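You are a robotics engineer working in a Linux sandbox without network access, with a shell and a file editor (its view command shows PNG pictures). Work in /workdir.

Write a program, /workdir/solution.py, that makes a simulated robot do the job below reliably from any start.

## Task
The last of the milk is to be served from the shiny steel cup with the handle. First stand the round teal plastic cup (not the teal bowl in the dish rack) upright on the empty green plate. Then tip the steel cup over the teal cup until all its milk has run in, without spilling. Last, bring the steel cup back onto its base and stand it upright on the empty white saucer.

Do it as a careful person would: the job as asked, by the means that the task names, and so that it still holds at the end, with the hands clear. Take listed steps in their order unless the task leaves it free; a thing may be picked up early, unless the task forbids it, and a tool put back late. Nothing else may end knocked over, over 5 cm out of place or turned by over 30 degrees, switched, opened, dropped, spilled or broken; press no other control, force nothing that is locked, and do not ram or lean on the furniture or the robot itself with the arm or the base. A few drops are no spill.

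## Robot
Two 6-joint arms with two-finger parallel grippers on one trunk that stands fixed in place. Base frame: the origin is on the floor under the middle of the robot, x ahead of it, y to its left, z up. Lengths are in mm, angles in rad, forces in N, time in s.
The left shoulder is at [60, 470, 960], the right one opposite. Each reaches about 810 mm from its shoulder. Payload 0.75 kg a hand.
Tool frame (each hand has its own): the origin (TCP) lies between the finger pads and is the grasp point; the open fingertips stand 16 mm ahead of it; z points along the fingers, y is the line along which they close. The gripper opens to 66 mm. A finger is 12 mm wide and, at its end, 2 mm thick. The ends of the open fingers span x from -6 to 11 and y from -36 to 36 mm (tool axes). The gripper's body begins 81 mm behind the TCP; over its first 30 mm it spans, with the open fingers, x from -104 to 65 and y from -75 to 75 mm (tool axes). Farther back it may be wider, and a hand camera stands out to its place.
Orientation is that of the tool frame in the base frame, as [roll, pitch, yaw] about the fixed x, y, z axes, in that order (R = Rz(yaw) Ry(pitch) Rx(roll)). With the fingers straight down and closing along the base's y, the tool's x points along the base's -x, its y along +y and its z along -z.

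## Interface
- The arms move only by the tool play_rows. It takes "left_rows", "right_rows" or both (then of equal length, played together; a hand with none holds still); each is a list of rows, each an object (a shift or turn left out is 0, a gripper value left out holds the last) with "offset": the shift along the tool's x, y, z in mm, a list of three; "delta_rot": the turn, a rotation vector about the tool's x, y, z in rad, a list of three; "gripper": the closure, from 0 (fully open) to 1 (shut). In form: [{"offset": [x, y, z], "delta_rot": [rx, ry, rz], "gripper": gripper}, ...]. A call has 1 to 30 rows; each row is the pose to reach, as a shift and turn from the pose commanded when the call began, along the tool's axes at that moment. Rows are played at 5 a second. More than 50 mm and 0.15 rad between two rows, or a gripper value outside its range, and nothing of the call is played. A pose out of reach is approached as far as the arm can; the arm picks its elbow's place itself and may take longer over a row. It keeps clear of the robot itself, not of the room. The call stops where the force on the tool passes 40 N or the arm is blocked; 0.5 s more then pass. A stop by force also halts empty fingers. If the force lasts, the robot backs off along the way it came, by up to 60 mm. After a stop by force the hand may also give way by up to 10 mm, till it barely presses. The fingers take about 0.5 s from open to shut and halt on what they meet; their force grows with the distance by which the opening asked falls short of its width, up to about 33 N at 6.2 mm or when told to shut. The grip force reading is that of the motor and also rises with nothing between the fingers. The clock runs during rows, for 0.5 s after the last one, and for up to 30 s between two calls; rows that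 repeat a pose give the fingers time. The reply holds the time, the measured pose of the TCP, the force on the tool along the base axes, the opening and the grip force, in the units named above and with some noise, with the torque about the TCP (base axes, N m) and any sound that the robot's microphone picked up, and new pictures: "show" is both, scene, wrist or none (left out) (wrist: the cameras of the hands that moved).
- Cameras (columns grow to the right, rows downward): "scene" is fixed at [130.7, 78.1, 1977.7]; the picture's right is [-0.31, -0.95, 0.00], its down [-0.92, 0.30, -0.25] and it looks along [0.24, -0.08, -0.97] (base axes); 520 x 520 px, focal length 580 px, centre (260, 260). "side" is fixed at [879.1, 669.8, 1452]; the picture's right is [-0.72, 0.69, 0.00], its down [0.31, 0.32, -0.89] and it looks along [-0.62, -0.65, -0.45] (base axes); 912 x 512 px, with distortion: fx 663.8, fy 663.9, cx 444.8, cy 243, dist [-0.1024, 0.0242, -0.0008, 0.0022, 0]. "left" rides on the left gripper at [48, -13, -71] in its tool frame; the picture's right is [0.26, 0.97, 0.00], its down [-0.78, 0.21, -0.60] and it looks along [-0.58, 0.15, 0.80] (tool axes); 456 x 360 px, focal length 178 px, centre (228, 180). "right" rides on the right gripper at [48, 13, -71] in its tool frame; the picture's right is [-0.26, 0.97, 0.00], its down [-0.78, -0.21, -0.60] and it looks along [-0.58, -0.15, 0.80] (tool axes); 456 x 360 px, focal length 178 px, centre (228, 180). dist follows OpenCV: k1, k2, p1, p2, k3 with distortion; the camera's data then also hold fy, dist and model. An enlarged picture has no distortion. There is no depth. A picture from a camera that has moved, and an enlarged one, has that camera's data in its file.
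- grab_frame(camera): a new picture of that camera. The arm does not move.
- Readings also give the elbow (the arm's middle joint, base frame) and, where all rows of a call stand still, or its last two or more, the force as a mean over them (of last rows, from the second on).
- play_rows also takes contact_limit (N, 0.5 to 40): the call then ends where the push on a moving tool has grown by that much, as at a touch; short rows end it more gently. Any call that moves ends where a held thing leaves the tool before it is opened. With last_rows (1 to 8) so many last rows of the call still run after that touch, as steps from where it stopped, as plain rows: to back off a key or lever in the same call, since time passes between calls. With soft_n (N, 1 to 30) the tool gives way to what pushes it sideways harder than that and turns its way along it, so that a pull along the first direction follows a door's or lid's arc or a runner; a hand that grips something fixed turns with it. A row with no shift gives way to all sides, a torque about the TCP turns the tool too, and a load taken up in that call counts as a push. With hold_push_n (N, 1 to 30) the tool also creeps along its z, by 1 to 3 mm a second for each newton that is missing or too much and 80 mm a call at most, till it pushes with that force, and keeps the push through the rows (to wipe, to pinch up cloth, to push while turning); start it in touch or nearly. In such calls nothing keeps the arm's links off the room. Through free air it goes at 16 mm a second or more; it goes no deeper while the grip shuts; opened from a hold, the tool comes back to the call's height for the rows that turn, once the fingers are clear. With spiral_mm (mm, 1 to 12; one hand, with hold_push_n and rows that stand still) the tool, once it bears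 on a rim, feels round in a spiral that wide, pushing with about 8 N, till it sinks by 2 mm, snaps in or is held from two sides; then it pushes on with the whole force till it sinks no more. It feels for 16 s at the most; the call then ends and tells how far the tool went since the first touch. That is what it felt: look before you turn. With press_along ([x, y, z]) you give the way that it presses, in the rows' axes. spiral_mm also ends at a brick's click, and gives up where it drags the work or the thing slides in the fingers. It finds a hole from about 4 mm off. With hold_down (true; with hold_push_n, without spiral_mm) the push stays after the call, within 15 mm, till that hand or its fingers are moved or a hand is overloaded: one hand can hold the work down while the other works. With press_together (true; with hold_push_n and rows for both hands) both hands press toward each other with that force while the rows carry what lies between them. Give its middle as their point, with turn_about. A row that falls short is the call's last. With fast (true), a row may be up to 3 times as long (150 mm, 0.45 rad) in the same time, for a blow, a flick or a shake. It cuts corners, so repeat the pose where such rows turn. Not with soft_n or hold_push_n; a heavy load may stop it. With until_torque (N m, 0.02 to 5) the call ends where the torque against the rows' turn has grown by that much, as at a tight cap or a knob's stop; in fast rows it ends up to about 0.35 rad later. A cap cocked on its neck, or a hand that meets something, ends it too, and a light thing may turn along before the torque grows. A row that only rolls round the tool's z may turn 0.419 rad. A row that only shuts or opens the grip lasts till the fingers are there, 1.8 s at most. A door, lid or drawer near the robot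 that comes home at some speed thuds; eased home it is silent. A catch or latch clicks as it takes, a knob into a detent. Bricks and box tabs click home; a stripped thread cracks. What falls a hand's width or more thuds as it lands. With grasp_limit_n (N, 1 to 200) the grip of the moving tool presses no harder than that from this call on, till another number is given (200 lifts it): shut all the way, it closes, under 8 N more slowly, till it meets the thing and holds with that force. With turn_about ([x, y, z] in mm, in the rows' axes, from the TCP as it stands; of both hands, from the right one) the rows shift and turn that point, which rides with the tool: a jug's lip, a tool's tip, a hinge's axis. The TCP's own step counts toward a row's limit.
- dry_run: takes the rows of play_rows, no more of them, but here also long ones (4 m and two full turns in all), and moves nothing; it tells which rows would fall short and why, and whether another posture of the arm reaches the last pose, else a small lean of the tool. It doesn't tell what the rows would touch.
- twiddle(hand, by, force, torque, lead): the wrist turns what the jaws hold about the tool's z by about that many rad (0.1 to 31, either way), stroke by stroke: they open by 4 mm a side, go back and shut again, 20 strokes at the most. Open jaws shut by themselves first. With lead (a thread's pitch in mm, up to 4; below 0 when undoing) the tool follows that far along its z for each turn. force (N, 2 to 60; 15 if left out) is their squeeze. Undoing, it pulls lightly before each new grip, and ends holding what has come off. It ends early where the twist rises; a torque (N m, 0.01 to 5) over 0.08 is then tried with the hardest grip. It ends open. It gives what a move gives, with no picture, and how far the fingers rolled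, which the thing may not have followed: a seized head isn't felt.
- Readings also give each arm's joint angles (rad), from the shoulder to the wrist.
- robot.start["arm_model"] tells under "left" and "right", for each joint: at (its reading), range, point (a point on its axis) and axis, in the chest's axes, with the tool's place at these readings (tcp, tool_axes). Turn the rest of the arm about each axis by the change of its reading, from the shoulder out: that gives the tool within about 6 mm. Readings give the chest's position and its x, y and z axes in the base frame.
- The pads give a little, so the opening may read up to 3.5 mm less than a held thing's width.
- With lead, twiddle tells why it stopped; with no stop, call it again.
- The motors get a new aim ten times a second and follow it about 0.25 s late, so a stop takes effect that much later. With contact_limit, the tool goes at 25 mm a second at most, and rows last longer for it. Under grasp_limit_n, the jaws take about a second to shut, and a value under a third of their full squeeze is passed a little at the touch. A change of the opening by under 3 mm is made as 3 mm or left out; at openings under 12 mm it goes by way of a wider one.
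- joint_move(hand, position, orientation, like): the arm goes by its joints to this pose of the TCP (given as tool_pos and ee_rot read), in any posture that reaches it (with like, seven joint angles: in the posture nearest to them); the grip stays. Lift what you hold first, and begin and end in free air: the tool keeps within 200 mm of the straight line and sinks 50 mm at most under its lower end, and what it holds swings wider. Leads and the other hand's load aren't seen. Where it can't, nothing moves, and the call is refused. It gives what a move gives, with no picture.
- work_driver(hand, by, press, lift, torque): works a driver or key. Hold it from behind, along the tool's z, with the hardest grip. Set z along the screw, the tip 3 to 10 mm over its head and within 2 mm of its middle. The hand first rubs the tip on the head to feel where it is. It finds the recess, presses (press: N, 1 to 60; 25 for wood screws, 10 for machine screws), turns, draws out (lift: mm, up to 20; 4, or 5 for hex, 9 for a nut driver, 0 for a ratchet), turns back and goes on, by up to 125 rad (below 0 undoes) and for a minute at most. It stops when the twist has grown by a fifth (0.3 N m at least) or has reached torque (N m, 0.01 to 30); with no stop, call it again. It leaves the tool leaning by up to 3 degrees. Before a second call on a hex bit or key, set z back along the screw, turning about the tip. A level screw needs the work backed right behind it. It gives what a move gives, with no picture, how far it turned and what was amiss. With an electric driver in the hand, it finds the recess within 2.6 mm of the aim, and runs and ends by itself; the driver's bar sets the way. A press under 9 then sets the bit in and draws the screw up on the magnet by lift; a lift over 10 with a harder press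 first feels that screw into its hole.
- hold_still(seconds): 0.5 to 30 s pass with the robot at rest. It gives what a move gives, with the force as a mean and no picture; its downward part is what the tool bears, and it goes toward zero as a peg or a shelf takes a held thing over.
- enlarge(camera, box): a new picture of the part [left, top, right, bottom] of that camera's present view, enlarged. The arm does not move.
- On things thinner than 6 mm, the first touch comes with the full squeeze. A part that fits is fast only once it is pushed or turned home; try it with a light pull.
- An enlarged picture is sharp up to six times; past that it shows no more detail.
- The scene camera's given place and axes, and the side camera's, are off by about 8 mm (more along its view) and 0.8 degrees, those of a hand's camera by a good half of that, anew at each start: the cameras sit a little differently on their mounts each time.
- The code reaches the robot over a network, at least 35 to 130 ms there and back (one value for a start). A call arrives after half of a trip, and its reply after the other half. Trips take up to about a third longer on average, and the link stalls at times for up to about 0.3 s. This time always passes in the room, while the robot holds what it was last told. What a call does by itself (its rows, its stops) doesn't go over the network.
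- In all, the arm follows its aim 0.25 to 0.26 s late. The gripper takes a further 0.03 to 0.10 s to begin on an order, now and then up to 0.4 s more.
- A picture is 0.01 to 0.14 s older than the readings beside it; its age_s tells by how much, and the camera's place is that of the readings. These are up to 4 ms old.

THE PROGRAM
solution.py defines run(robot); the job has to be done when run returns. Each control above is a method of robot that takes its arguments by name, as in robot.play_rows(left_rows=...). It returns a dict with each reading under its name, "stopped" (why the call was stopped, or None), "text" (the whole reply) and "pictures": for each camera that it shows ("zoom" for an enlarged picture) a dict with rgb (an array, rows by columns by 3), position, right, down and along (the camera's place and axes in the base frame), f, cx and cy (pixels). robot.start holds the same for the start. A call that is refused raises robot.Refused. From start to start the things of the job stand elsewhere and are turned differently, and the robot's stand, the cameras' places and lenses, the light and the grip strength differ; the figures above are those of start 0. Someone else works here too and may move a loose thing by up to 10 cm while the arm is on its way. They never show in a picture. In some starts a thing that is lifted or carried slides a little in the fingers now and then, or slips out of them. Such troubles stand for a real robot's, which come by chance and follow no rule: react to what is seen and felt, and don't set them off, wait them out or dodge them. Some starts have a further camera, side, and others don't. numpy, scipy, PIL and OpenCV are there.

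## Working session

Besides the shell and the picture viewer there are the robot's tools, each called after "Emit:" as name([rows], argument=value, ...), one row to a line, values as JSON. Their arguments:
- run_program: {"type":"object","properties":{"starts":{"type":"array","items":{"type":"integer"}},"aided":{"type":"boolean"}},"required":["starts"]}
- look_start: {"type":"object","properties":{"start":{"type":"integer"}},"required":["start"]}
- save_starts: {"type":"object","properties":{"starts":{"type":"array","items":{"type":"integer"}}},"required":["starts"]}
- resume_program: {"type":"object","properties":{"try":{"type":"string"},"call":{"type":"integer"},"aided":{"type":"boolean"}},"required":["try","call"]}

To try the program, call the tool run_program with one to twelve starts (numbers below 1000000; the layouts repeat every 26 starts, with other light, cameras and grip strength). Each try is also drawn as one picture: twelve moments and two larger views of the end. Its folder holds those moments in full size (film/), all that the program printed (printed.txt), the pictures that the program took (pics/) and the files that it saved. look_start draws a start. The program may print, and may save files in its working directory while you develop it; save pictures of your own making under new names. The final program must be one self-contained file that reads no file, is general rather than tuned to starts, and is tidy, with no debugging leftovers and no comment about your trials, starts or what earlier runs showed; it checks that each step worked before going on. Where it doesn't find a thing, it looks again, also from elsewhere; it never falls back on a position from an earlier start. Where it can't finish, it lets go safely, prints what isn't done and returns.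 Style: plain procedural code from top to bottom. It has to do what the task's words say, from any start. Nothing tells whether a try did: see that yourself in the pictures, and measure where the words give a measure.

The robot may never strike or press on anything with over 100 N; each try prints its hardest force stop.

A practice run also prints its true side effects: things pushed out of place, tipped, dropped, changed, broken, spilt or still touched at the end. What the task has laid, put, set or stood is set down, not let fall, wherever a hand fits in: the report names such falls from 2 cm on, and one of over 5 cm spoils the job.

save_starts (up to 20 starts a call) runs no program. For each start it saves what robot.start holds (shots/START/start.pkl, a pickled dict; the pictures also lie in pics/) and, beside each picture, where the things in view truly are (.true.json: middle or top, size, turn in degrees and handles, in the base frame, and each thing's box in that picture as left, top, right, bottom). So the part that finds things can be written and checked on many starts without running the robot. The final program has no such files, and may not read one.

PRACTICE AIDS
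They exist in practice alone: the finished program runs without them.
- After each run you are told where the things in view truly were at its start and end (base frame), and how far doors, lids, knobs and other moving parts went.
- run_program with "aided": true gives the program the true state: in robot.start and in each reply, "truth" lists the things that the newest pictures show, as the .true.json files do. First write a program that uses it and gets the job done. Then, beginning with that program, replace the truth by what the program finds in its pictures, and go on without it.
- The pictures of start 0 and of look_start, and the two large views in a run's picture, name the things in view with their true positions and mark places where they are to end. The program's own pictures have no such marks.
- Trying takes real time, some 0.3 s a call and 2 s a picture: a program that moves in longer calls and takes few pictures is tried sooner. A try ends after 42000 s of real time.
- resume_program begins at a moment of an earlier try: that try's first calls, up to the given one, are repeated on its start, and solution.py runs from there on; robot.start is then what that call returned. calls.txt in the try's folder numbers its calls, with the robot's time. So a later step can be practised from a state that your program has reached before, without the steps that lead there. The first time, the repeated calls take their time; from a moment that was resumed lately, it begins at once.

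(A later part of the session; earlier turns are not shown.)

Emit:
run_program(starts=[0,2,3,11,12,18], aided=true)

```text
start 0: the program ran to its end; ended at 467 s after 341 calls; force stops 2, the hardest at 40 N; side effects: none; picture: runs/019_start0/film.png
truly, at the start (base frame, mm): plastic cup middle [509.0, -271.0, 925.0], turned 111.0 degrees; bread plate middle [345.0, -33.0, 911.0], turned 155.0 degrees; milk pot middle [567.0, 137.0, 942.0], turned -159.0 degrees; saucer middle [391.0, 285.0, 911.0], turned -105.0 degrees; wiping cloth middle [564.0, 350.0, 901.0], its own corners [[516.0, 451.0, 901.0], [514.0, 253.0, 901.0], [519.0, 250.0, 903.0], [517.0, 449.0, 904.0]], 53% lying open; strawberry middle [625.0, 514.0, 917.0], turned -91.0 degrees; fruit dish middle [640.0, 510.0, 921.0], turned -90.0 degrees; strawberry middle [657.0, 510.0, 920.0], turned -90.0 degrees; pestle middle [620.0, 680.0, 970.0], turned -90.0 degrees; milk jug middle [657.0, 340.0, 960.0], turned 0.0 degrees
truly, at the end (base frame, mm): plastic cup middle [347.0, -33.0, 934.0], turned 142.0 degrees; bread plate middle [345.0, -33.0, 911.0], turned 155.0 degrees; milk pot middle [382.0, 296.0, 951.0], turned -55.0 degrees; saucer middle [391.0, 285.0, 911.0], turned -105.0 degrees; wiping cloth middle [564.0, 350.0, 901.0], its own corners [[516.0, 451.0, 901.0], [514.0, 253.0, 901.0], [519.0, 250.0, 903.0], [517.0, 449.0, 904.0]], 53% lying open; strawberry middle [625.0, 514.0, 917.0], turned -91.0 degrees; fruit dish middle [640.0, 510.0, 921.0], turned -90.0 degrees; strawberry middle [657.0, 510.0, 920.0], turned -90.0 degrees; pestle middle [620.0, 680.0, 970.0], turned -90.0 degrees; milk jug middle [657.0, 340.0, 960.0], turned 0.0 degrees
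truly, parts that move: blender dial turns from 0 (shut) to 120 (open) degrees: 0 at the start, 0 to 0 on the way, 0 at the end
Trying again, because the right arm was stopped: stopped in row 2 (right hand): the force on the tool passed its limit at 40 N (the readings are from after the stop); the commanded pose is now the measured one
Trying again, because the right arm was stopped: stopped in row 4 (right hand): the held thing left the tool; the commanded pose is now the measured one
Trying again, because the teal cup is not where it was
Trying again, because the right arm does not reach
Trying again, because the left arm was stopped: stopped in row 1 (left hand): the force on the tool passed its limit at 40 N (the readings are from after the stop); the commanded pose is now the measured one
Trying again, because the steel cup is not seen in the hand
Done: the milk is in the teal cup on the green plate, and the steel cup stands on the saucer.

start 2: the program ran to its end; ended at 167 s after 139 calls; force stops 8, the hardest at 52 N; side effects: milk pot is still touched; milk pot does not stay where it was left; picture: runs/019_start2/film.png
truly, at the start (base frame, mm): plastic cup middle [613.0, -105.0, 925.0], turned 4.0 degrees; bread plate middle [434.0, -158.0, 911.0], turned 86.0 degrees; milk pot middle [582.0, 72.0, 942.0], turned 153.0 degrees; saucer middle [335.0, 157.0, 911.0], turned -21.0 degrees; wiping cloth middle [564.0, 350.0, 901.0], its own corners [[516.0, 451.0, 901.0], [514.0, 253.0, 901.0], [519.0, 250.0, 903.0], [517.0, 449.0, 904.0]], 53% lying open; strawberry middle [625.0, 514.0, 917.0], turned -91.0 degrees; fruit dish middle [640.0, 510.0, 921.0], turned -90.0 degrees; strawberry middle [657.0, 510.0, 920.0],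 turned -90.0 degrees; pestle middle [620.0, 680.0, 970.0], turned -90.0 degrees; milk jug middle [657.0, 340.0, 960.0], turned 0.0 degrees
truly, at the end (base frame, mm): plastic cup middle [438.0, -160.0, 934.0], turned 23.0 degrees; bread plate middle [434.0, -158.0, 911.0], turned 86.0 degrees; milk pot middle [558.0, 14.0, 950.0], turned 141.0 degrees; saucer middle [335.0, 157.0, 911.0], turned -21.0 degrees; milk jug middle [657.0, 340.0, 960.0], turned 0.0 degrees; wiping cloth middle [564.0, 350.0, 901.0], its own corners [[516.0, 451.0, 901.0], [514.0, 253.0, 901.0], [519.0, 250.0, 903.0], [517.0, 449.0, 904.0]], 53% lying open; strawberry middle [625.0, 514.0, 917.0], turned -91.0 degrees; fruit dish middle [640.0, 510.0, 921.0], turned -90.0 degrees; strawberry middle [657.0, 510.0, 920.0], turned -90.0 degrees; pestle middle [620.0, 680.0, 970.0], turned -90.0 degrees
Trying again, because the right arm was stopped: stopped in row 2 (right hand): the force on the tool passed its limit at 52 N (the readings are from after the stop); the commanded pose is now the measured one
Trying again, because the right arm was stopped: stopped in row 4 (right hand): the force on the tool passed its limit at 40 N (the readings are from after the stop); the commanded pose is now the measured one
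Trying again, because the right arm was stopped: stopped in row 4 (right hand): the force on the tool passed its limit at 40 N (the readings are from after the stop); the commanded pose is now the measured one
Trying again, because the right arm was stopped: stopped in row 3 (right hand): the force on the tool passed its limit at 40 N (the readings are from after the stop); the commanded pose is now the measured one
Trying again, because the right arm was stopped: stopped in row 4 (right hand): the force on the tool passed its limit at 40 N (the readings are from after the stop); the commanded pose is now the measured one
Trying again, because the right arm was stopped: stopped in row 4 (right hand): the force on the tool passed its limit at 40 N (the readings are from after the stop); the commanded pose is now the measured one
Trying again, because the right arm was stopped: stopped in row 4 (right hand): the force on the tool passed its limit at 40 N (the readings are from after the stop); the commanded pose is now the measured one
CRASH ution.py", line 279, in follow
    play(hand, rows[:30])
    ~~~~^^^^^^^^^^^^^^^^^
  File "solution.py", line 256, in play
    raise Trouble(f"the {hand} arm was stopped: {reply['stopped']}")
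<run_path>.Trouble: the right arm was stopped: stopped in row 3 (right hand): the force on the tool passed its limit at 40 N (the readings are from after the stop); the commanded pose is now the measured one

start 3: the program ran to its end; ended at 310 s after 229 calls; force stops 0; side effects: none; picture: runs/019_start3/film.png
truly, at the start (base frame, mm): plastic cup middle [664.0, -324.0, 925.0], turned -130.0 degrees; bread plate middle [353.0, -323.0, 911.0], turned 126.0 degrees; milk pot middle [606.0, -157.0, 942.0], turned -61.0 degrees; saucer middle [410.0, 61.0, 911.0], turned -174.0 degrees; pestle middle [620.0, 480.0, 970.0], turned -90.0 degrees; dried chilli middle [560.0, 630.0, 906.0], turned -90.0 degrees; balm tin middle [445.0, -184.0, 1589.0], turned -90.0 degrees; dried chilli middle [595.0, 629.0, 904.0], turned -80.0 degrees; balm tin middle [485.0, -233.0, 1589.0], turned -90.0 degrees
truly, at the end (base frame, mm): plastic cup middle [355.0, -333.0, 934.0], turned -128.0 degrees; bread plate middle [353.0, -323.0, 911.0], turned 126.0 degrees; milk pot middle [396.0, 67.0, 951.0], turned -13.0 degrees; saucer middle [410.0, 61.0, 911.0], turned -174.0 degrees; pestle middle [620.0, 480.0, 970.0], turned -90.0 degrees; strawberry middle [625.0, 314.0, 917.0], turned -91.0 degrees; fruit dish middle [640.0, 310.0, 921.0], turned -90.0 degrees
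truly, parts that move: blender dial turns from 0 (shut) to 120 (open) degrees: 0 at the start, 0 to 0 on the way, 0 at the end
Trying again, because the teal cup is not where it was
Done: the milk is in the teal cup on the green plate, and the steel cup stands on the saucer.

start 11: the program ran to its end; ended at 479 s after 351 calls; force stops 7, the hardest at 43 N; side effects: milk pot is still touched; picture: runs/019_start11/film.png
truly, at the start (base frame, mm): plastic cup middle [568.0, -280.0, 925.0], turned 28.0 degrees; bread plate middle [347.0, -73.0, 911.0], turned 88.0 degrees; milk pot middle [615.0, 14.0, 942.0], turned 56.0 degrees; saucer middle [349.0, 195.0, 911.0], turned -6.0 degrees; wiping cloth middle [564.0, 350.0, 901.0], its own corners [[516.0, 451.0, 901.0], [514.0, 253.0, 901.0], [519.0, 250.0, 903.0], [517.0, 449.0, 904.0]], 53% lying open; strawberry middle [625.0, 514.0, 917.0], turned -91.0 degrees; fruit dish middle [640.0, 510.0, 921.0], turned -90.0 degrees; pestle middle [620.0, 680.0, 970.0], turned -90.0 degrees
truly, at the end (base frame, mm): plastic cup middle [347.0, -80.0, 934.0], turned 38.0 degrees; bread plate middle [346.0, -76.0, 911.0], turned 85.0 degrees; milk pot middle [611.0, 3.0, 944.0], turned 60.0 degrees; saucer middle [349.0, 195.0, 911.0], turned -6.0 degrees; milk jug middle [657.0, 340.0, 960.0], turned 0.0 degrees; wiping cloth middle [564.0, 350.0, 901.0], its own corners [[516.0, 451.0, 901.0], [514.0, 253.0, 901.0], [519.0, 250.0, 903.0], [517.0, 449.0, 904.0]], 53% lying open
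Trying again, because the right arm was stopped: stopped in row 4 (right hand): the force on the tool passed its limit at 40 N (the readings are from after the stop); the commanded pose is now the measured one
Trying again, because the right arm was stopped: stopped in row 4 (right hand): the held thing left the tool; the commanded pose is now the measured one
Trying again, because the right arm was stopped: stopped in row 6 (right hand): the force on the tool passed its limit at 40 N (the readings are from after the stop); the commanded pose is now the measured one
Trying again, because the right arm was stopped: stopped in row 1 (right hand): the force on the tool passed its limit at 43 N (the readings are from after the stop); the commanded pose is now the measured one
Trying again, because the right arm was stopped: stopped in row 3 (right hand): the force on the tool passed its limit at 40 N (the readings are from after the stop); the commanded pose is now the measured one
Trying again, because the green plate is not where it was
Trying again, because the left arm was stopped: stopped in row 2 (left hand): the force on the tool passed its limit at 40 N (the readings are from after the stop); the commanded pose is now the measured one
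Trying again, because the left arm was stopped: stopped in row 2 (left hand): the force on the tool passed its limit at 40 N (the readings are from after the stop); the commanded pose is now the measured one
CRASH olution.py", line 279, in follow
    play(hand, rows[:30])
    ~~~~^^^^^^^^^^^^^^^^^
  File "solution.py", line 256, in play
    raise Trouble(f"the {hand} arm was stopped: {reply['stopped']}")
<run_path>.Trouble: the left arm was stopped: stopped in row 3 (left hand): the force on the tool passed its limit at 40 N (the readings are from after the stop); the commanded pose is now the measured one

start 12: the program ran to its end; ended at 191 s after 173 calls; force stops 8, the hardest at 50 N; side effects: milk pot is still touched; picture: runs/019_start12/film.png
truly, at the start (base frame, mm): plastic cup middle [598.0, -138.0, 925.0], turned -163.0 degrees; bread plate middle [354.0, -82.0, 911.0], turned 108.0 degrees; milk pot middle [513.0, 103.0, 942.0], turned 162.0 degrees; saucer middle [307.0, 143.0, 911.0], turned -10.0 degrees; wiping cloth middle [564.0, 300.0, 901.0], its own corners [[516.0, 401.0, 901.0], [514.0, 203.0, 901.0], [519.0, 200.0, 903.0], [517.0, 399.0, 904.0]], 53% lying open; strawberry middle [625.0, 464.0, 917.0], turned -91.0 degrees; pestle middle [620.0, 630.0, 970.0], turned -90.0 degrees; fruit dish middle [640.0, 460.0, 921.0], turned -90.0 degrees; strawberry middle [657.0, 460.0, 920.0], turned -90.0 degrees
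truly, at the end (base frame, mm): plastic cup middle [356.0, -87.0, 934.0], turned -134.0 degrees; bread plate middle [354.0, -82.0, 911.0], turned 108.0 degrees; milk pot middle [511.0, 95.0, 946.0], turned 133.0 degrees; saucer middle [307.0, 143.0, 911.0], turned -10.0 degrees; wiping cloth middle [564.0, 300.0, 901.0], its own corners [[516.0, 401.0, 901.0], [514.0, 203.0, 901.0], [519.0, 200.0, 903.0], [517.0, 399.0, 904.0]], 53% lying open; milk jug middle [657.0, 290.0, 960.0], turned 0.0 degrees; strawberry middle [625.0, 464.0, 917.0], turned -91.0 degrees; pestle middle [620.0, 630.0, 970.0], turned -90.0 degrees; fruit dish middle [640.0, 460.0, 921.0], turned -90.0 degrees; strawberry middle [657.0, 460.0, 920.0], turned -90.0 degrees
truly, parts that move: cutlery unit top drawer slides from 0 (shut) to 576 (open) mm: 0 at the start, 0 to 0 on the way, 0 at the end
Trying again, because the right arm was stopped: stopped in row 3 (right hand): the force on the tool passed its limit at 50 N (the readings are from after the stop); the commanded pose is now the measured one
Trying again, because the right arm was stopped: stopped in row 5 (right hand): the force on the tool passed its limit at 40 N (the readings are from after the stop); the commanded pose is now the measured one
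Trying again, because the right arm was stopped: stopped in row 4 (right hand): the force on the tool passed its limit at 40 N (the readings are from after the stop); the commanded pose is now the measured one
Trying again, because the right arm was stopped: stopped in row 5 (right hand): the force on the tool passed its limit at 40 N (the readings are from after the stop); the commanded pose is now the measured one
Trying again, because the right arm was stopped: stopped in row 5 (right hand): the force on the tool passed its limit at 40 N (the readings are from after the stop); the commanded pose is now the measured one
Trying again, because the right arm was stopped: stopped in row 5 (right hand): the force on the tool passed its limit at 40 N (the readings are from after the stop); the commanded pose is now the measured one
Trying again, because the right arm was stopped: stopped in row 5 (right hand): the force on the tool passed its limit at 40 N (the readings are from after the stop); the commanded pose is now the measured one
CRASH ution.py", line 279, in follow
    play(hand, rows[:30])
    ~~~~^^^^^^^^^^^^^^^^^
  File "solution.py", line 256, in play
    raise Trouble(f"the {hand} arm was stopped: {reply['stopped']}")
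<run_path>.Trouble: the right arm was stopped: stopped in row 3 (right hand): the force on the tool passed its limit at 40 N (the readings are from after the stop); the commanded pose is now the measured one

start 18: the program ran to its end; ended at 224 s after 159 calls; force stops 0; side effects: something was spilt; picture: runs/019_start18/film.png
truly, at the start (base frame, mm): plastic cup middle [597.0, -234.0, 925.0], turned -13.0 degrees; bread plate middle [371.0, -68.0, 911.0], turned -12.0 degrees; milk pot middle [607.0, 130.0, 942.0], turned 41.0 degrees; saucer middle [368.0, 294.0, 911.0], turned 12.0 degrees
truly, at the end (base frame, mm): plastic cup middle [374.0, -67.0, 934.0], turned 13.0 degrees; bread plate middle [371.0, -68.0, 911.0], turned -12.0 degrees; milk pot middle [353.0, 295.0, 951.0], turned -12.0 degrees; saucer middle [368.0, 294.0, 911.0], turned 13.0 degrees; wiping cloth middle [564.0, 350.0, 901.0], its own corners [[516.0, 451.0, 901.0], [514.0, 252.0, 901.0], [519.0, 250.0, 903.0], [517.0, 449.0, 904.0]], 53% lying open; strawberry middle [625.0, 513.0, 917.0], turned -91.0 degrees; fruit dish middle [640.0, 510.0, 921.0], turned -90.0 degrees; strawberry middle [657.0, 510.0, 920.0], turned -90.0 degrees; pestle middle [620.0, 680.0, 970.0], turned -90.0 degrees; milk jug middle [657.0, 340.0, 960.0], turned 0.0 degrees
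Done: the milk is in the teal cup on the green plate, and the steel cup stands on the saucer.
```

```bash
cd /workdir; for s in 0 2 11 12; do echo "== $s"; grep -B2 -A1 '!! stop' runs/019_start$s/out.txt | cut -c1-135 | grep -v "PRINT\|^--" | sed 's/stopped in row.*force on the tool passed its limit/FORCE/' | head -$([ $s = 11 ] && echo 30 || echo 12); done
```

```text
== 0
[  56.8 c54]      right 2 [295.7 -39.  943.5] F [-3.  -9.8 26.7] o 13.1 q [62.7 15.8 94.1 -4.4 49.6 -3.2]
[  58.4 c55]      right 2 [292.3 -38.3 940.9] F [-4.6 -3.8 32.5] o 16.1 q [63.1 16.2 93.9 -4.3 50.2 -3.2]
[  59.7 c56]    !! FORCE at 40 N (the readings are from after the stop)
[  59.7 c56]      right 2 [293.4 -38.  942.1] F [2.9 3.8 4.3] o 14.7 q [62.9 16.  93.9 -4.2 49.9 -3.3]
[  63.7 c57]      left 17 [ 295.9  472.5 1161.6] F [ 9.4 -0.3  9.6] o 66.0 q [ -1.9 -34.1 103.6   1.5  88.9  -1.7]
[  63.7 c57] carry [ 506.7 -274.   926.4] yaw 123 lean [-0.  0.]
[  65.5 c58]    !! stopped in row 4 (right hand): the held thing left the tool; the commanded pose is now the measured one ['stopped in
[  65.5 c58]      right 7 [293.  -36.3 962.8] F [2.1 6.2 3.6] o 3.0 q [63.  15.1 91.2 -3.9 53.6 -3.6]
[ 251.8 c201]   #68 peek letgo true [518.3  62.6] foot 893.0 yaw 75 tilt 10 | held [520.4  69.7 916.4] yaw 82 lean [-2.3 -2.1]
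[ 251.8 c201] let_go [520.4  69.7 916.4] yaw 82 lean [-2.3 -2.1]
[ 252.9 c202]    !! FORCE at 40 N (the readings are from after the stop)
[ 252.9 c202]      left 2 [530.4  55.3 985. ] F [-13.3  14.7  -6.6] o 32.4 q [ 46.2  40.4  48.2 -16.8  66.1  61. ]
== 2
[ 136.3 c117]      right 10 [604.4 -11.2 994.8] F [  2.5   1.4 -10.5] o 9.6 q [ 34.5  48.2  42.2  30.9  43.  -31.6]
[ 138.0 c118]      right 5 [ 604.4   -8.  1017.6] F [  5.9   4.9 -12.9] o 9.6 q [ 34.5  48.1  39.   30.8  44.9 -30.3]
[ 138.9 c119]    !! FORCE at 52 N (the readings are from after the stop
[ 138.9 c119]      right 19 [ 603.4  -12.7 1000.8] F [-21.9 -15.1  -6.5] o 9.6 q [ 34.4  47.4  42.8  30.9  43.  -30.7]
[ 138.9 c119] carry [558.   45.2 930. ] yaw -51 lean [ 0. -0.]
[ 139.8 c120]      right 1 [604.9 -11.4 985.2] F [20.8 13.3 -0.6] o 9.6 q [ 34.4  47.7  45.5  33.2  39.9 -34.6]
[ 141.6 c121]    !! FORCE at 40 N (the readings are from after the stop
[ 141.6 c121]      right 4 [603.3 -14.4 976.8] F [-15.3 -10.5  -5.3] o 9.6 q [ 34.3  47.7  46.6  33.3  40.1 -34.3]
[ 141.6 c121] carry [558.   45.2 930. ] yaw -51 lean [ 0. -0.]
[ 142.6 c122]      right 2 [603.7 -15.4 963.7] F [25.8 15.4 -2.7] o 9.6 q [ 34.   47.8  49.4  36.7  37.6 -38.3]
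[ 144.4 c123]    !! FORCE at 40 N (the readings are from after the stop
[ 144.4 c123]      right 4 [602.5 -17.2 962.4] F [-11.8  -7.5  -3.1] o 9.3 q [ 34.   47.5  49.9  36.2  37.7 -37.6]
== 11
[  53.7 c46]   #15 still_there left plate 0.98 [ 335.  -107.5  884.6] yaw -0 lean [0.1 0.7] moved [ 0.7 -0.8  0.7] true [347. -73.] foo
[  53.7 c46]   -> place [341.1 -98.6 858.4] held [341.4 -89.4 898.2] yaw 27 lean [-0.  -1.5]
[  55.6 c47]    !! FORCE at 40 N (the readings are from after the stop)
[  55.6 c47]      right 4 [300.7 -59.3 939.7] F [-2.4 -2.4  0.6] o 15.8 q [ 65.9  18.   91.2 -17.4  59.9  12. ]
[  60.5 c48]      left 21 [ 292.9  471.2 1164.6] F [ 8.5 -1.6 10.5] o 66.0 q [ -1.2 -34.6 103.2   1.1  89.5  -1.1]
[  60.5 c48] carry [ 568.5 -279.2  928.6] yaw -7 lean [-0. -0.]
[  62.4 c49]    !! stopped in row 4 (right hand): the held thing left the tool; the commanded pose is now the measured one ['stopped in
[  62.4 c49]      right 8 [302.  -58.1 961.7] F [2.9 5.9 2.7] o 3.2 q [ 65.7  17.5  87.3 -16.3  64.8   9.9]
[ 134.9 c106]   #34 still_there left plate 0.98 [ 334.5 -106.8  885. ] yaw -0 lean [0.3 0.6] moved [ 0.3 -0.7  0.2] true [347. -73.] fo
[ 134.9 c106]   -> place [ 342.8 -106.1  854.7] held [340.1 -89.3 898.4] yaw 144 lean [-1.5  0.1]
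[ 136.8 c107]    !! FORCE at 40 N (the readings are from after the stop
[ 136.8 c107]      right 6 [303.5 -67.3 945.4] F [-0.8 -4.9  3. ] o 10.6 q [ 65.1  13.5  97.8 -19.1  52.1  18.2]
[ 205.7 c151]      right 2 [ 306.8 -119.2  946.9] F [ 0.1 -3.7 34.2] o 9.8 q [ 63.5  18.4  89.1 -19.2  77.3 134.9]
[ 207.0 c152]      right 1 [ 306.1 -119.4  946.1] F [-1.7 -7.7 34.2] o 11.2 q [ 63.5  18.5  89.1 -19.2  77.4 134.2]
[ 208.1 c153]    !! FORCE at 43 N (the readings are from after the stop
[ 208.1 c153]      right 1 [ 306.7 -118.9  947.5] F [2.8 5.1 5.5] o 9.6 q [ 63.7  18.3  89.2 -19.7  77.1 134.7]
[ 271.2 c197]   -> place [347.9 -95.6 867.6] held [351.8 -95.6 908.9] yaw -160 lean [ 6.  -4.2]
[ 273.2 c198]      right 5 [ 309.3 -115.3  951.9] F [-3.3 -4.3 32.1] o 4.4 q [ 65.6  21.   85.6 -24.1  81.9 141.6]
[ 274.8 c199]    !! FORCE at 40 N (the readings are from after the stop
[ 274.8 c199]      right 3 [ 310.9 -114.3  950.3] F [2.7 4.6 1.2] o 5.2 q [ 65.5  21.2  85.7 -24.2  81.4 141.1]
[ 434.9 c313]      left 7 [584.2 -32.2 974.4] F [ -0.2   0.  -14. ] o 9.6 q [ 48.5  49.2  47.  -34.5  31.8  36.8]
[ 436.5 c314]      left 5 [585.3 -35.  989.4] F [  7.7  -8.2 -14.1] o 9.6 q [ 48.5  49.   45.  -33.   32.7  34.4]
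[ 437.4 c315]    !! FORCE at 40 N (the readings are from after the stop)
[ 437.4 c315]      left 2 [585.7 -34.1 987.4] F [-9.  11.1 -4.6] o 9.6 q [ 48.5  49.   45.3 -33.7  32.6  35.9]
[ 473.3 c346]      left 7 [584.2 -41.1 978.8] F [ -1.8   3.5 -12.8] o 9.6 q [ 49.3  51.7  41.  -33.   35.9  34.4]
[ 474.7 c347]      left 4 [586.4 -42.7 992.4] F [ -1.2  -1.  -11.5] o 9.6 q [ 49.3  51.6  39.6 -33.6  35.8  33.4]
[ 475.7 c348]    !! FORCE at 40 N (the readings are from after the stop)
[ 475.7 c348]      left 25 [581.6 -43.1 974.2] F [-17.7  23.1  -5.7] o 9.6 q [ 49.6  51.6  42.4 -34.8  34.6  35.4]
[ 476.7 c349]      left 2 [582.8 -43.8 973. ] F [ 13.9 -17.4  -1.6] o 9.6 q [ 49.6  51.7  42.8 -35.9  33.7  36.8]
[ 477.7 c350]      left 2 [581.9 -42.  963.6] F [ 23.8 -29.3  -5.2] o 9.6 q [ 49.6  51.7  44.3 -36.9  33.1  37.9]
== 12
[ 125.7 c120]      right 10 [547.1  66.6 986.4] F [ -2.7  -3.3 -13.5] o 9.6 q [ 44.8  49.5  41.4  18.   37.4 -12.4]
[ 127.2 c121]      right 5 [ 551.9   64.8 1008. ] F [27.2 25.7 -5.5] o 9.6 q [ 44.4  49.5  37.9  17.3  39.6 -10.5]
[ 128.8 c122]    !! FORCE at 50 N (the readings are from after the stop
[ 128.8 c122]      right 21 [543.5  56.  961.4] F [-22.2 -21.7  -4. ] o 9.6 q [ 44.9  48.   47.8  16.1  34.5 -10.3]
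[ 166.2 c157] carry [ 362.5 -102.3  991.1] yaw -69 lean [0. 0.]
[ 168.9 c158]      right 10 [555.4  59.8 989.6] F [-15.4 -17.6 -10.1] o 9.6 q [ 49.3  50.7  37.8 -13.4  40.6  26.2]
[ 170.9 c159]    !! FORCE at 40 N (the readings are from after the stop
[ 170.9 c159]      right 5 [555.2  61.7 998.3] F [7.5 8.1 2.2] o 9.6 q [ 49.3  50.6  36.7 -12.6  40.9  25.7]
[ 171.8 c160]      right 1 [553.3  60.2 974.4] F [16.3 20.8 -0.7] o 9.6 q [ 49.3  50.5  41.  -13.4  37.9  26.5]
[ 173.4 c161]      right 5 [554.9  61.6 979. ] F [  2.    4.2 -12.5] o 9.6 q [ 49.2  50.4  40.5 -12.7  37.4  26.5]
[ 174.9 c162]    !! FORCE at 40 N (the readings are from after the stop
[ 174.9 c162]      right 4 [555.   59.9 976.8] F [ 8.5 10.9  1.8] o 9.6 q [ 49.1  50.3  41.  -12.8  37.5  26.2]
```

```bash
cd /workdir; ls; ls dev; wc -l dev/p1.py dev/p2.py dev/p3.py; cat dev/p1.py
```

```text
dev
pics
runs
shots
solution.py
start0
view
dbg.py
e1.py
e2.py
e3.py
e4.py
e5.py
e6.py
e7.py
exp.py
kin.py
lay.py
mk.sh
mot.py
off.py
p1.py
p2.py
p3.py
prog.py
reach.py
sheet.py
show.py
sides.py
sim.py
t1.py
t10.py
t11.py
t12.py
t13.py
t14.py
t15.py
t2.py
t3.py
t4.py
t4m.py
t5.py
vis.py
wrap.py
wraptest.py
  325 dev/p1.py
  367 dev/p2.py
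  450 dev/p3.py
 1142 total
"""Serves the last of the milk.

The teal cup is carried by its rim to the green plate. The steel cup (the "pot") is turned by its rim till its
handle is at hand, taken with one finger through the handle, emptied slowly and stood on the saucer.
Things are found by fitting their outlines to pictures, and the free hand's camera guides the working hand.
Poses are 4 x 4 matrices in mm and rad. A grasp is the tool's pose in the axes of the thing that it holds.
"""
import cv2
import numpy as np
from scipy.spatial.transform import Rotation

X, Y, UP = np.eye(3)
OTHER = {"left": "right", "right": "left"}
SIDE = {"left": 1, "right": -1}

# The arms: waist, shoulder, elbow, forearm roll, wrist pitch, wrist roll. The wrist is never let come straight.
SHOULDER = {"left": np.array([60.0, 470.0, 960.0]), "right": np.array([60.0, -470.0, 960.0])}
UPPER_ARM, FOREARM, HAND, CRANK = 305.94, 300.0, 200.0, 0.1974
LOWEST = np.array([-2.0, -1.1, 0.52, -2.85, 0.2, -2.9])
HIGHEST = np.array([2.0, 1.15, 2.55, 2.85, 2.05, 2.9])
# Balls (x, y, z, radius; tool axes) that enclose the gripper behind its fingers, and one finger's corners.
GRIPPER = np.array([[0, y, -98, 26] for y in (-52, -26, 0, 26, 52)]
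                   + [[-82, 0, -112, 32], [-45, 0, -118, 22], [48, 13, -80, 17], [48, -13, -80, 17],
                      [0, 0, -140, 36], [0, 0, -172, 34], [0, 0, -200, 40]], float)
FINGER = np.array([[8, 0, 16], [-3, 0, 16], [8, 2, 16], [-3, 2, 16], [19, 6, -43], [19, 25, -43],
                   [-28, 25, -56], [-28, 7, -56], [26, 7, -56], [26, 27, -56]], float)

# The things. outline: (radius, height) of the wall; rings: (radius, height, sign of the edge); paint: the mix of
# red, green and blue in which the thing stands out; sign: 0 where it may be lighter or darker than what is round it.
COUNTER = 900.0
WELL = 10.0
WORK_AREA = np.array([[270.0, -500.0], [780.0, 450.0]])
SHAPES = {
    "cup": {"outline": [(23.5, 0), (43.5, 24), (48.8, 51)], "rings": [(46.0, 51, 1)], "oval": 1.026,
            "paint": (-0.7, 0, 0.6), "sign": 1, "sure": 0.4, "size": 58},
    "plate": {"outline": [(60, 9), (90, 21), (89.5, 23)], "rings": [], "oval": 1.0,
              "paint": (-0.5, 1, -0.5), "sign": 1, "sure": 0.4, "size": 92},
    "saucer": {"outline": [(45, 9), (70, 21), (69.5, 23)], "rings": [(65.2, 22.5, -1), (63.0, 22, 1)], "oval": 1.0,
               "paint": (0.5, 0.5, 0), "sign": 1, "sure": 0.3, "size": 72},
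    "pot": {"outline": [(37, 0), (42, 39), (30, 85)], "rings": [(30, 85, 1), (28.3, 85, -1)], "oval": 1.0,
            "paint": (0.33, 0.34, 0.33), "sign": 0, "sure": 0.3, "size": 88},
}
HANDLE = np.array([[31, 0, 78], [73.8, 0, 71.7], [69.2, 0, 34.5], [39, 0, 22.5]])
HANDLE_RADIUS = 3.8
NAMES = {"cup": "teal cup", "plate": "green plate", "saucer": "white saucer", "pot": "steel cup"}

# Pouring. Stages: the pot's tilt (degrees), its gap over the cup's rim, and the rows that it takes to get there.
LIFT = 25.0
LIP, LIP_AHEAD = np.array([-29.0, 0, 85]), 9.0
POUR = [(0, 34, 0), (42, 24, 18), (56, 9, 10), (66, 7, 35), (76, 7, 48), (86, 7, 48), (98, 8, 28), (112, 8, 22), (126, 9, 12)]

state = {}
world = {}


class Trouble(Exception):
    """A step did not work out."""


# ---------------------------------------------------------------- poses

def unit(v):
    return v / np.linalg.norm(v)


def shift(v):
    T = np.eye(4)
    T[:3, 3] = v
    return T


def turn(v):
    T = np.eye(4)
    T[:3, :3] = cv2.Rodrigues(np.asarray(v, float))[0]
    return T


def turn_about(point, v):
    return shift(point) @ turn(v) @ shift(-point)


def frame(origin, z, y):
    T = shift(origin)
    z = unit(z)
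    y = unit(y - z * (y @ z))
    T[:3, :3] = np.column_stack([np.cross(y, z), y, z])
    return T


def inv(T):
    return np.linalg.inv(T)


def at(T, points):
    return points @ T[:3, :3].T + T[:3, 3]


def rotation(T):
    return Rotation.from_matrix(T[:3, :3]).as_rotvec()


def bearing(v):
    return np.arctan2(v[1], v[0])


def compass(angle):
    return np.array([np.cos(angle), np.sin(angle), 0.0])


def lean(T):
    """The turn that tips the vertical onto the pose's z."""
    axis = np.cross(UP, T[:3, 2])
    return axis * np.arccos(np.clip(T[2, 2], -1, 1)) / max(np.linalg.norm(axis), 1e-9)


def tilt_of(T):
    return np.degrees(np.linalg.norm(lean(T)))


def standing(T):
    """The pose without its turn about its own axis."""
    return shift(T[:3, 3]) @ turn(lean(T))


def yaw(T):
    return bearing((turn(-lean(T)) @ T)[:3, 0])


def upright(origin, angle=0.0):
    return shift(origin) @ turn(angle * UP)


def raised(T, height):
    return shift(height * UP) @ T


def apart(A, B):
    """The distance between two things' feet, along the counter."""
    return np.linalg.norm(A[:2, 3] - B[:2, 3])


def steps(A, B, length, angle):
    """How many steps of that length and angle lead from one pose to the other."""
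    far = np.linalg.norm(B[:3, 3] - A[:3, 3]) / length
    return max(1, int(np.ceil(max(far, np.linalg.norm(rotation(inv(A) @ B)) / angle))))


def between(A, B, length, angle):
    n, spin = steps(A, B, length, angle), rotation(inv(A) @ B)
    return [shift((B[:3, 3] - A[:3, 3]) * k / n) @ A @ turn(spin * k / n) for k in range(1, n + 1)]


def pointing(heading, pitch):
    """The tool's axes with the fingers along that heading, pitched down, and the hand's camera under them."""
    return turn(heading * UP) @ turn((pitch + np.pi / 2) * Y)


# ---------------------------------------------------------------- the arms' geometry

def forward(hand, q):
    slope = q[1] + q[2] - np.pi / 2
    elbow = UPPER_ARM * np.array([np.sin(q[1] + CRANK), 0, np.cos(q[1] + CRANK)])
    wrist = upright(SHOULDER[hand], q[0]) @ shift(elbow) @ turn(slope * Y) @ shift(FOREARM * X)
    return wrist @ turn(q[3] * X) @ turn(q[4] * Y) @ turn(q[5] * X) @ shift(HAND * X) @ turn(np.pi / 2 * Y)


def inverse(hand, tool):
    wrist = tool[:3, 3] - HAND * tool[:3, 2] - SHOULDER[hand]
    d = np.clip(np.linalg.norm(wrist), 50, UPPER_ARM + FOREARM - 0.01)
    waist, rise = bearing(wrist), np.arctan2(wrist[2], np.hypot(wrist[0], wrist[1]))
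    shoulder = np.pi / 2 - rise - CRANK - np.arccos((UPPER_ARM ** 2 + d * d - FOREARM ** 2) / (2 * UPPER_ARM * d))
    slope = np.arccos((FOREARM ** 2 + d * d - UPPER_ARM ** 2) / (2 * FOREARM * d)) - rise
    M = turn(-slope * Y) @ turn(-waist * UP) @ tool @ turn(-np.pi / 2 * Y)
    return np.array([waist, shoulder, slope + np.pi / 2 - shoulder, np.arctan2(M[1, 0], -M[2, 0]),
                     np.arccos(np.clip(M[0, 0], -1, 1)), np.arctan2(M[0, 1], M[0, 2])])


def slack(q):
    return np.minimum(q - LOWEST, HIGHEST - q)


def balls(hand, tool, opening=24.0):
    """Middles and radii of balls that enclose the fingers, the gripper and the forearm."""
    q = inverse(hand, tool)
    fingers = [[0, s * (opening / 2 + r / 2), z, r] for s in (-1, 1) for z, r in ((8, 9), (-15, 14), (-45, 24))]
    near = np.vstack([fingers, GRIPPER])
    wrist = tool[:3, 3] - HAND * tool[:3, 2]
    elbow = SHOULDER[hand] + UPPER_ARM * (np.sin(q[1] + CRANK) * compass(q[0]) + np.cos(q[1] + CRANK) * UP)
    arm = wrist + np.linspace(0.2, 1, 5)[:, None] * (elbow - wrist)
    return np.vstack([at(tool, near[:, :3]), arm]), np.r_[near[:, 3], np.full(5, 36.0)]


def circle(radius, height, oval=1.0, n=72):
    a = np.arange(n) * 2 * np.pi / n
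    return np.stack([radius * oval * np.cos(a), radius / oval * np.sin(a), np.full(n, float(height))], 1)


def skin(kind, n=72):
    return np.vstack([circle(r, z, SHAPES[kind]["oval"], n) for r, z in SHAPES[kind]["outline"]])


def room(points, radii, skip=()):
    """How far balls stay from the things on the counter, whose places are known only roughly."""
    posts = [(T[:3, 3], SHAPES[kind]["outline"][1][0] + 12, T[2, 3] + SHAPES[kind]["outline"][-1][1])
             for kind, T in world.items() if kind not in skip]
    if "pot" in world and "handle" not in skip:
        posts += [(at(world["pot"], r * X), 9, world["pot"][2, 3] + 83) for r in (40, 55, 70)]
    least = np.inf
    for middle, radius, top in posts:
        out, over = np.linalg.norm(points[:, :2] - middle[:2], axis=1) - radius, points[:, 2] - top
        gap = np.hypot(np.maximum(out, 0), np.maximum(over, 0)) + np.minimum(np.maximum(out, over), 0)
        least = min(least, np.min(gap - radii))
    return least


def clearance(hand, tool, skip=(), opening=24.0):
    """How far the arm stays from the counter, the things on it and the other arm."""
    points, radii = balls(hand, tool, opening)
    others, other_radii = balls(OTHER[hand], tool_pose(OTHER[hand]), 66.0)
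    arms = np.min(np.linalg.norm(points[:, None] - others, axis=2) - radii[:, None] - other_radii) - 25
    return min(room(points, radii, skip), np.min(points[:, 2] - radii) - COUNTER, arms)


def cost(hand, tools, skip=(), opening=24.0):
    """How awkward these poses are: 0 with room to spare at every joint and all round, infinite where one can't be."""
    qs = np.array([inverse(hand, tool) for tool in tools])
    if slack(qs).min() < 0 or np.abs(np.diff(qs, axis=0)).max(initial=0) > 2.0:
        return np.inf
    free = min(clearance(hand, tool, skip, opening) for tool in tools)
    if free < 5:
        return np.inf
    return np.sum(np.maximum(1 - slack(qs).min(0) / 0.25, 0) ** 2) + max(1 - free / 25, 0) ** 2


def cheapest(options, limit=np.inf):
    """Of (cost, choice) pairs, the one with the least cost; (infinity, None) if none stays under the limit."""
    return min((o for o in options if o[0] < limit), key=lambda o: o[0], default=(np.inf, None))


# ---------------------------------------------------------------- moving

def tool_pose(hand):
    reading = state["reading"]
    T = shift(reading[hand + "_tool_pos"])
    T[:3, :3] = Rotation.from_euler("xyz", reading[hand + "_ee_rot"]).as_matrix()
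    return T


def opening_of(hand):
    return state["reading"][hand + "_opening"]


def play(hand, rows, **options):
    reply = state["reading"] = state["robot"].play_rows(**{hand + "_rows": rows}, **options)
    if reply["stopped"]:
        raise Trouble(f"the {hand} arm was stopped: {reply['stopped']}")


def order_for(hand, q):
    """What to ask for so that the joints come to q: each trails by its friction, the shoulder more when reaching."""
    reach = np.linalg.norm(forward(hand, q)[:2, 3] - SHOULDER[hand][:2])
    trail = np.radians([0.12, 0.2 + 0.0013 * reach, 0.36, 0.15, 0.18, 0.18])
    return forward(hand, q + trail * (state["drift"][hand] - [0, 1, 0, 0, 0, 0]))


def follow(hand, path):
    """Moves through a list of joint angles, five a second; each call starts anew from where the arm has got to."""
    path = list(path)
    while path:
        q = inverse(hand, tool_pose(hand))
        first = last = order_for(hand, q)
        rows = []
        while path and len(rows) < 25:
            state["drift"][hand] = np.clip(state["drift"][hand] + (path[0] - q) / 0.002, -1, 1)
            q = path.pop(0)
            for last in between(last, order_for(hand, q), 45, 0.14):
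                move = inv(first) @ last
                rows.append({"offset": move[:3, 3].tolist(), "delta_rot": rotation(move).tolist()})
        play(hand, rows[:30])


def trace(hand, tools):
    path = np.array([inverse(hand, tool) for tool in [tool_pose(hand)] + tools])
    if slack(path[1:]).min() < min(-0.12, slack(path[0]).min() - 0.03) or np.abs(np.diff(path, axis=0)).max() > 1.0:
        raise Trouble(f"the {hand} arm does not reach")
    follow(hand, path[1:])


def line(hand, tool, length=15.0, angle=0.08):
    trace(hand, between(tool_pose(hand), tool, length, angle))


def settle(hand, tool, within=2.5):
    for _ in range(4):
        if steps(tool_pose(hand), tool, within, 0.02) == 1:
            return
        line(hand, tool, 5.0)


def travel(hand, tool):
    """Takes the empty hand through free air by its joints, over the top if the direct way is not clear."""
    start, goal = inverse(hand, tool_pose(hand)), inverse(hand, tool)
    ends = min(clearance(hand, T, opening=66.0) for T in (tool_pose(hand), tool))
    options = []
    for lift in (0.0, 0.12, 0.25, 0.4):
        up = np.array([0, -lift, 0, 0, 0, 0])
        path = [start]
        for q in (start + up, goal + up, goal):
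            n = int(np.ceil(np.max(np.abs(q - path[-1]) / [0.06, 0.06, 0.07, 0.14, 0.12, 0.14])))
            path += list(np.linspace(path[-1], q, n + 1)[1:])
        free = min(clearance(hand, forward(hand, q), opening=66.0) for q in path)
        options.append((lift + max(min(40, ends - 3) - free, 0), path[1:]))
    follow(hand, cheapest(options)[1])


def park(hand):
    """Takes the hand aside, out of the scene camera's way."""
    tool = shift([300, SIDE[hand] * 470, 1160]) @ pointing(0, 1.2)
    if steps(tool_pose(hand), tool, 60, 0.5) > 1:
        travel(hand, tool)


def open_to(hand, opening, **options):
    play(hand, [{"gripper": 1 - opening / 66}] * 2, **options)
```

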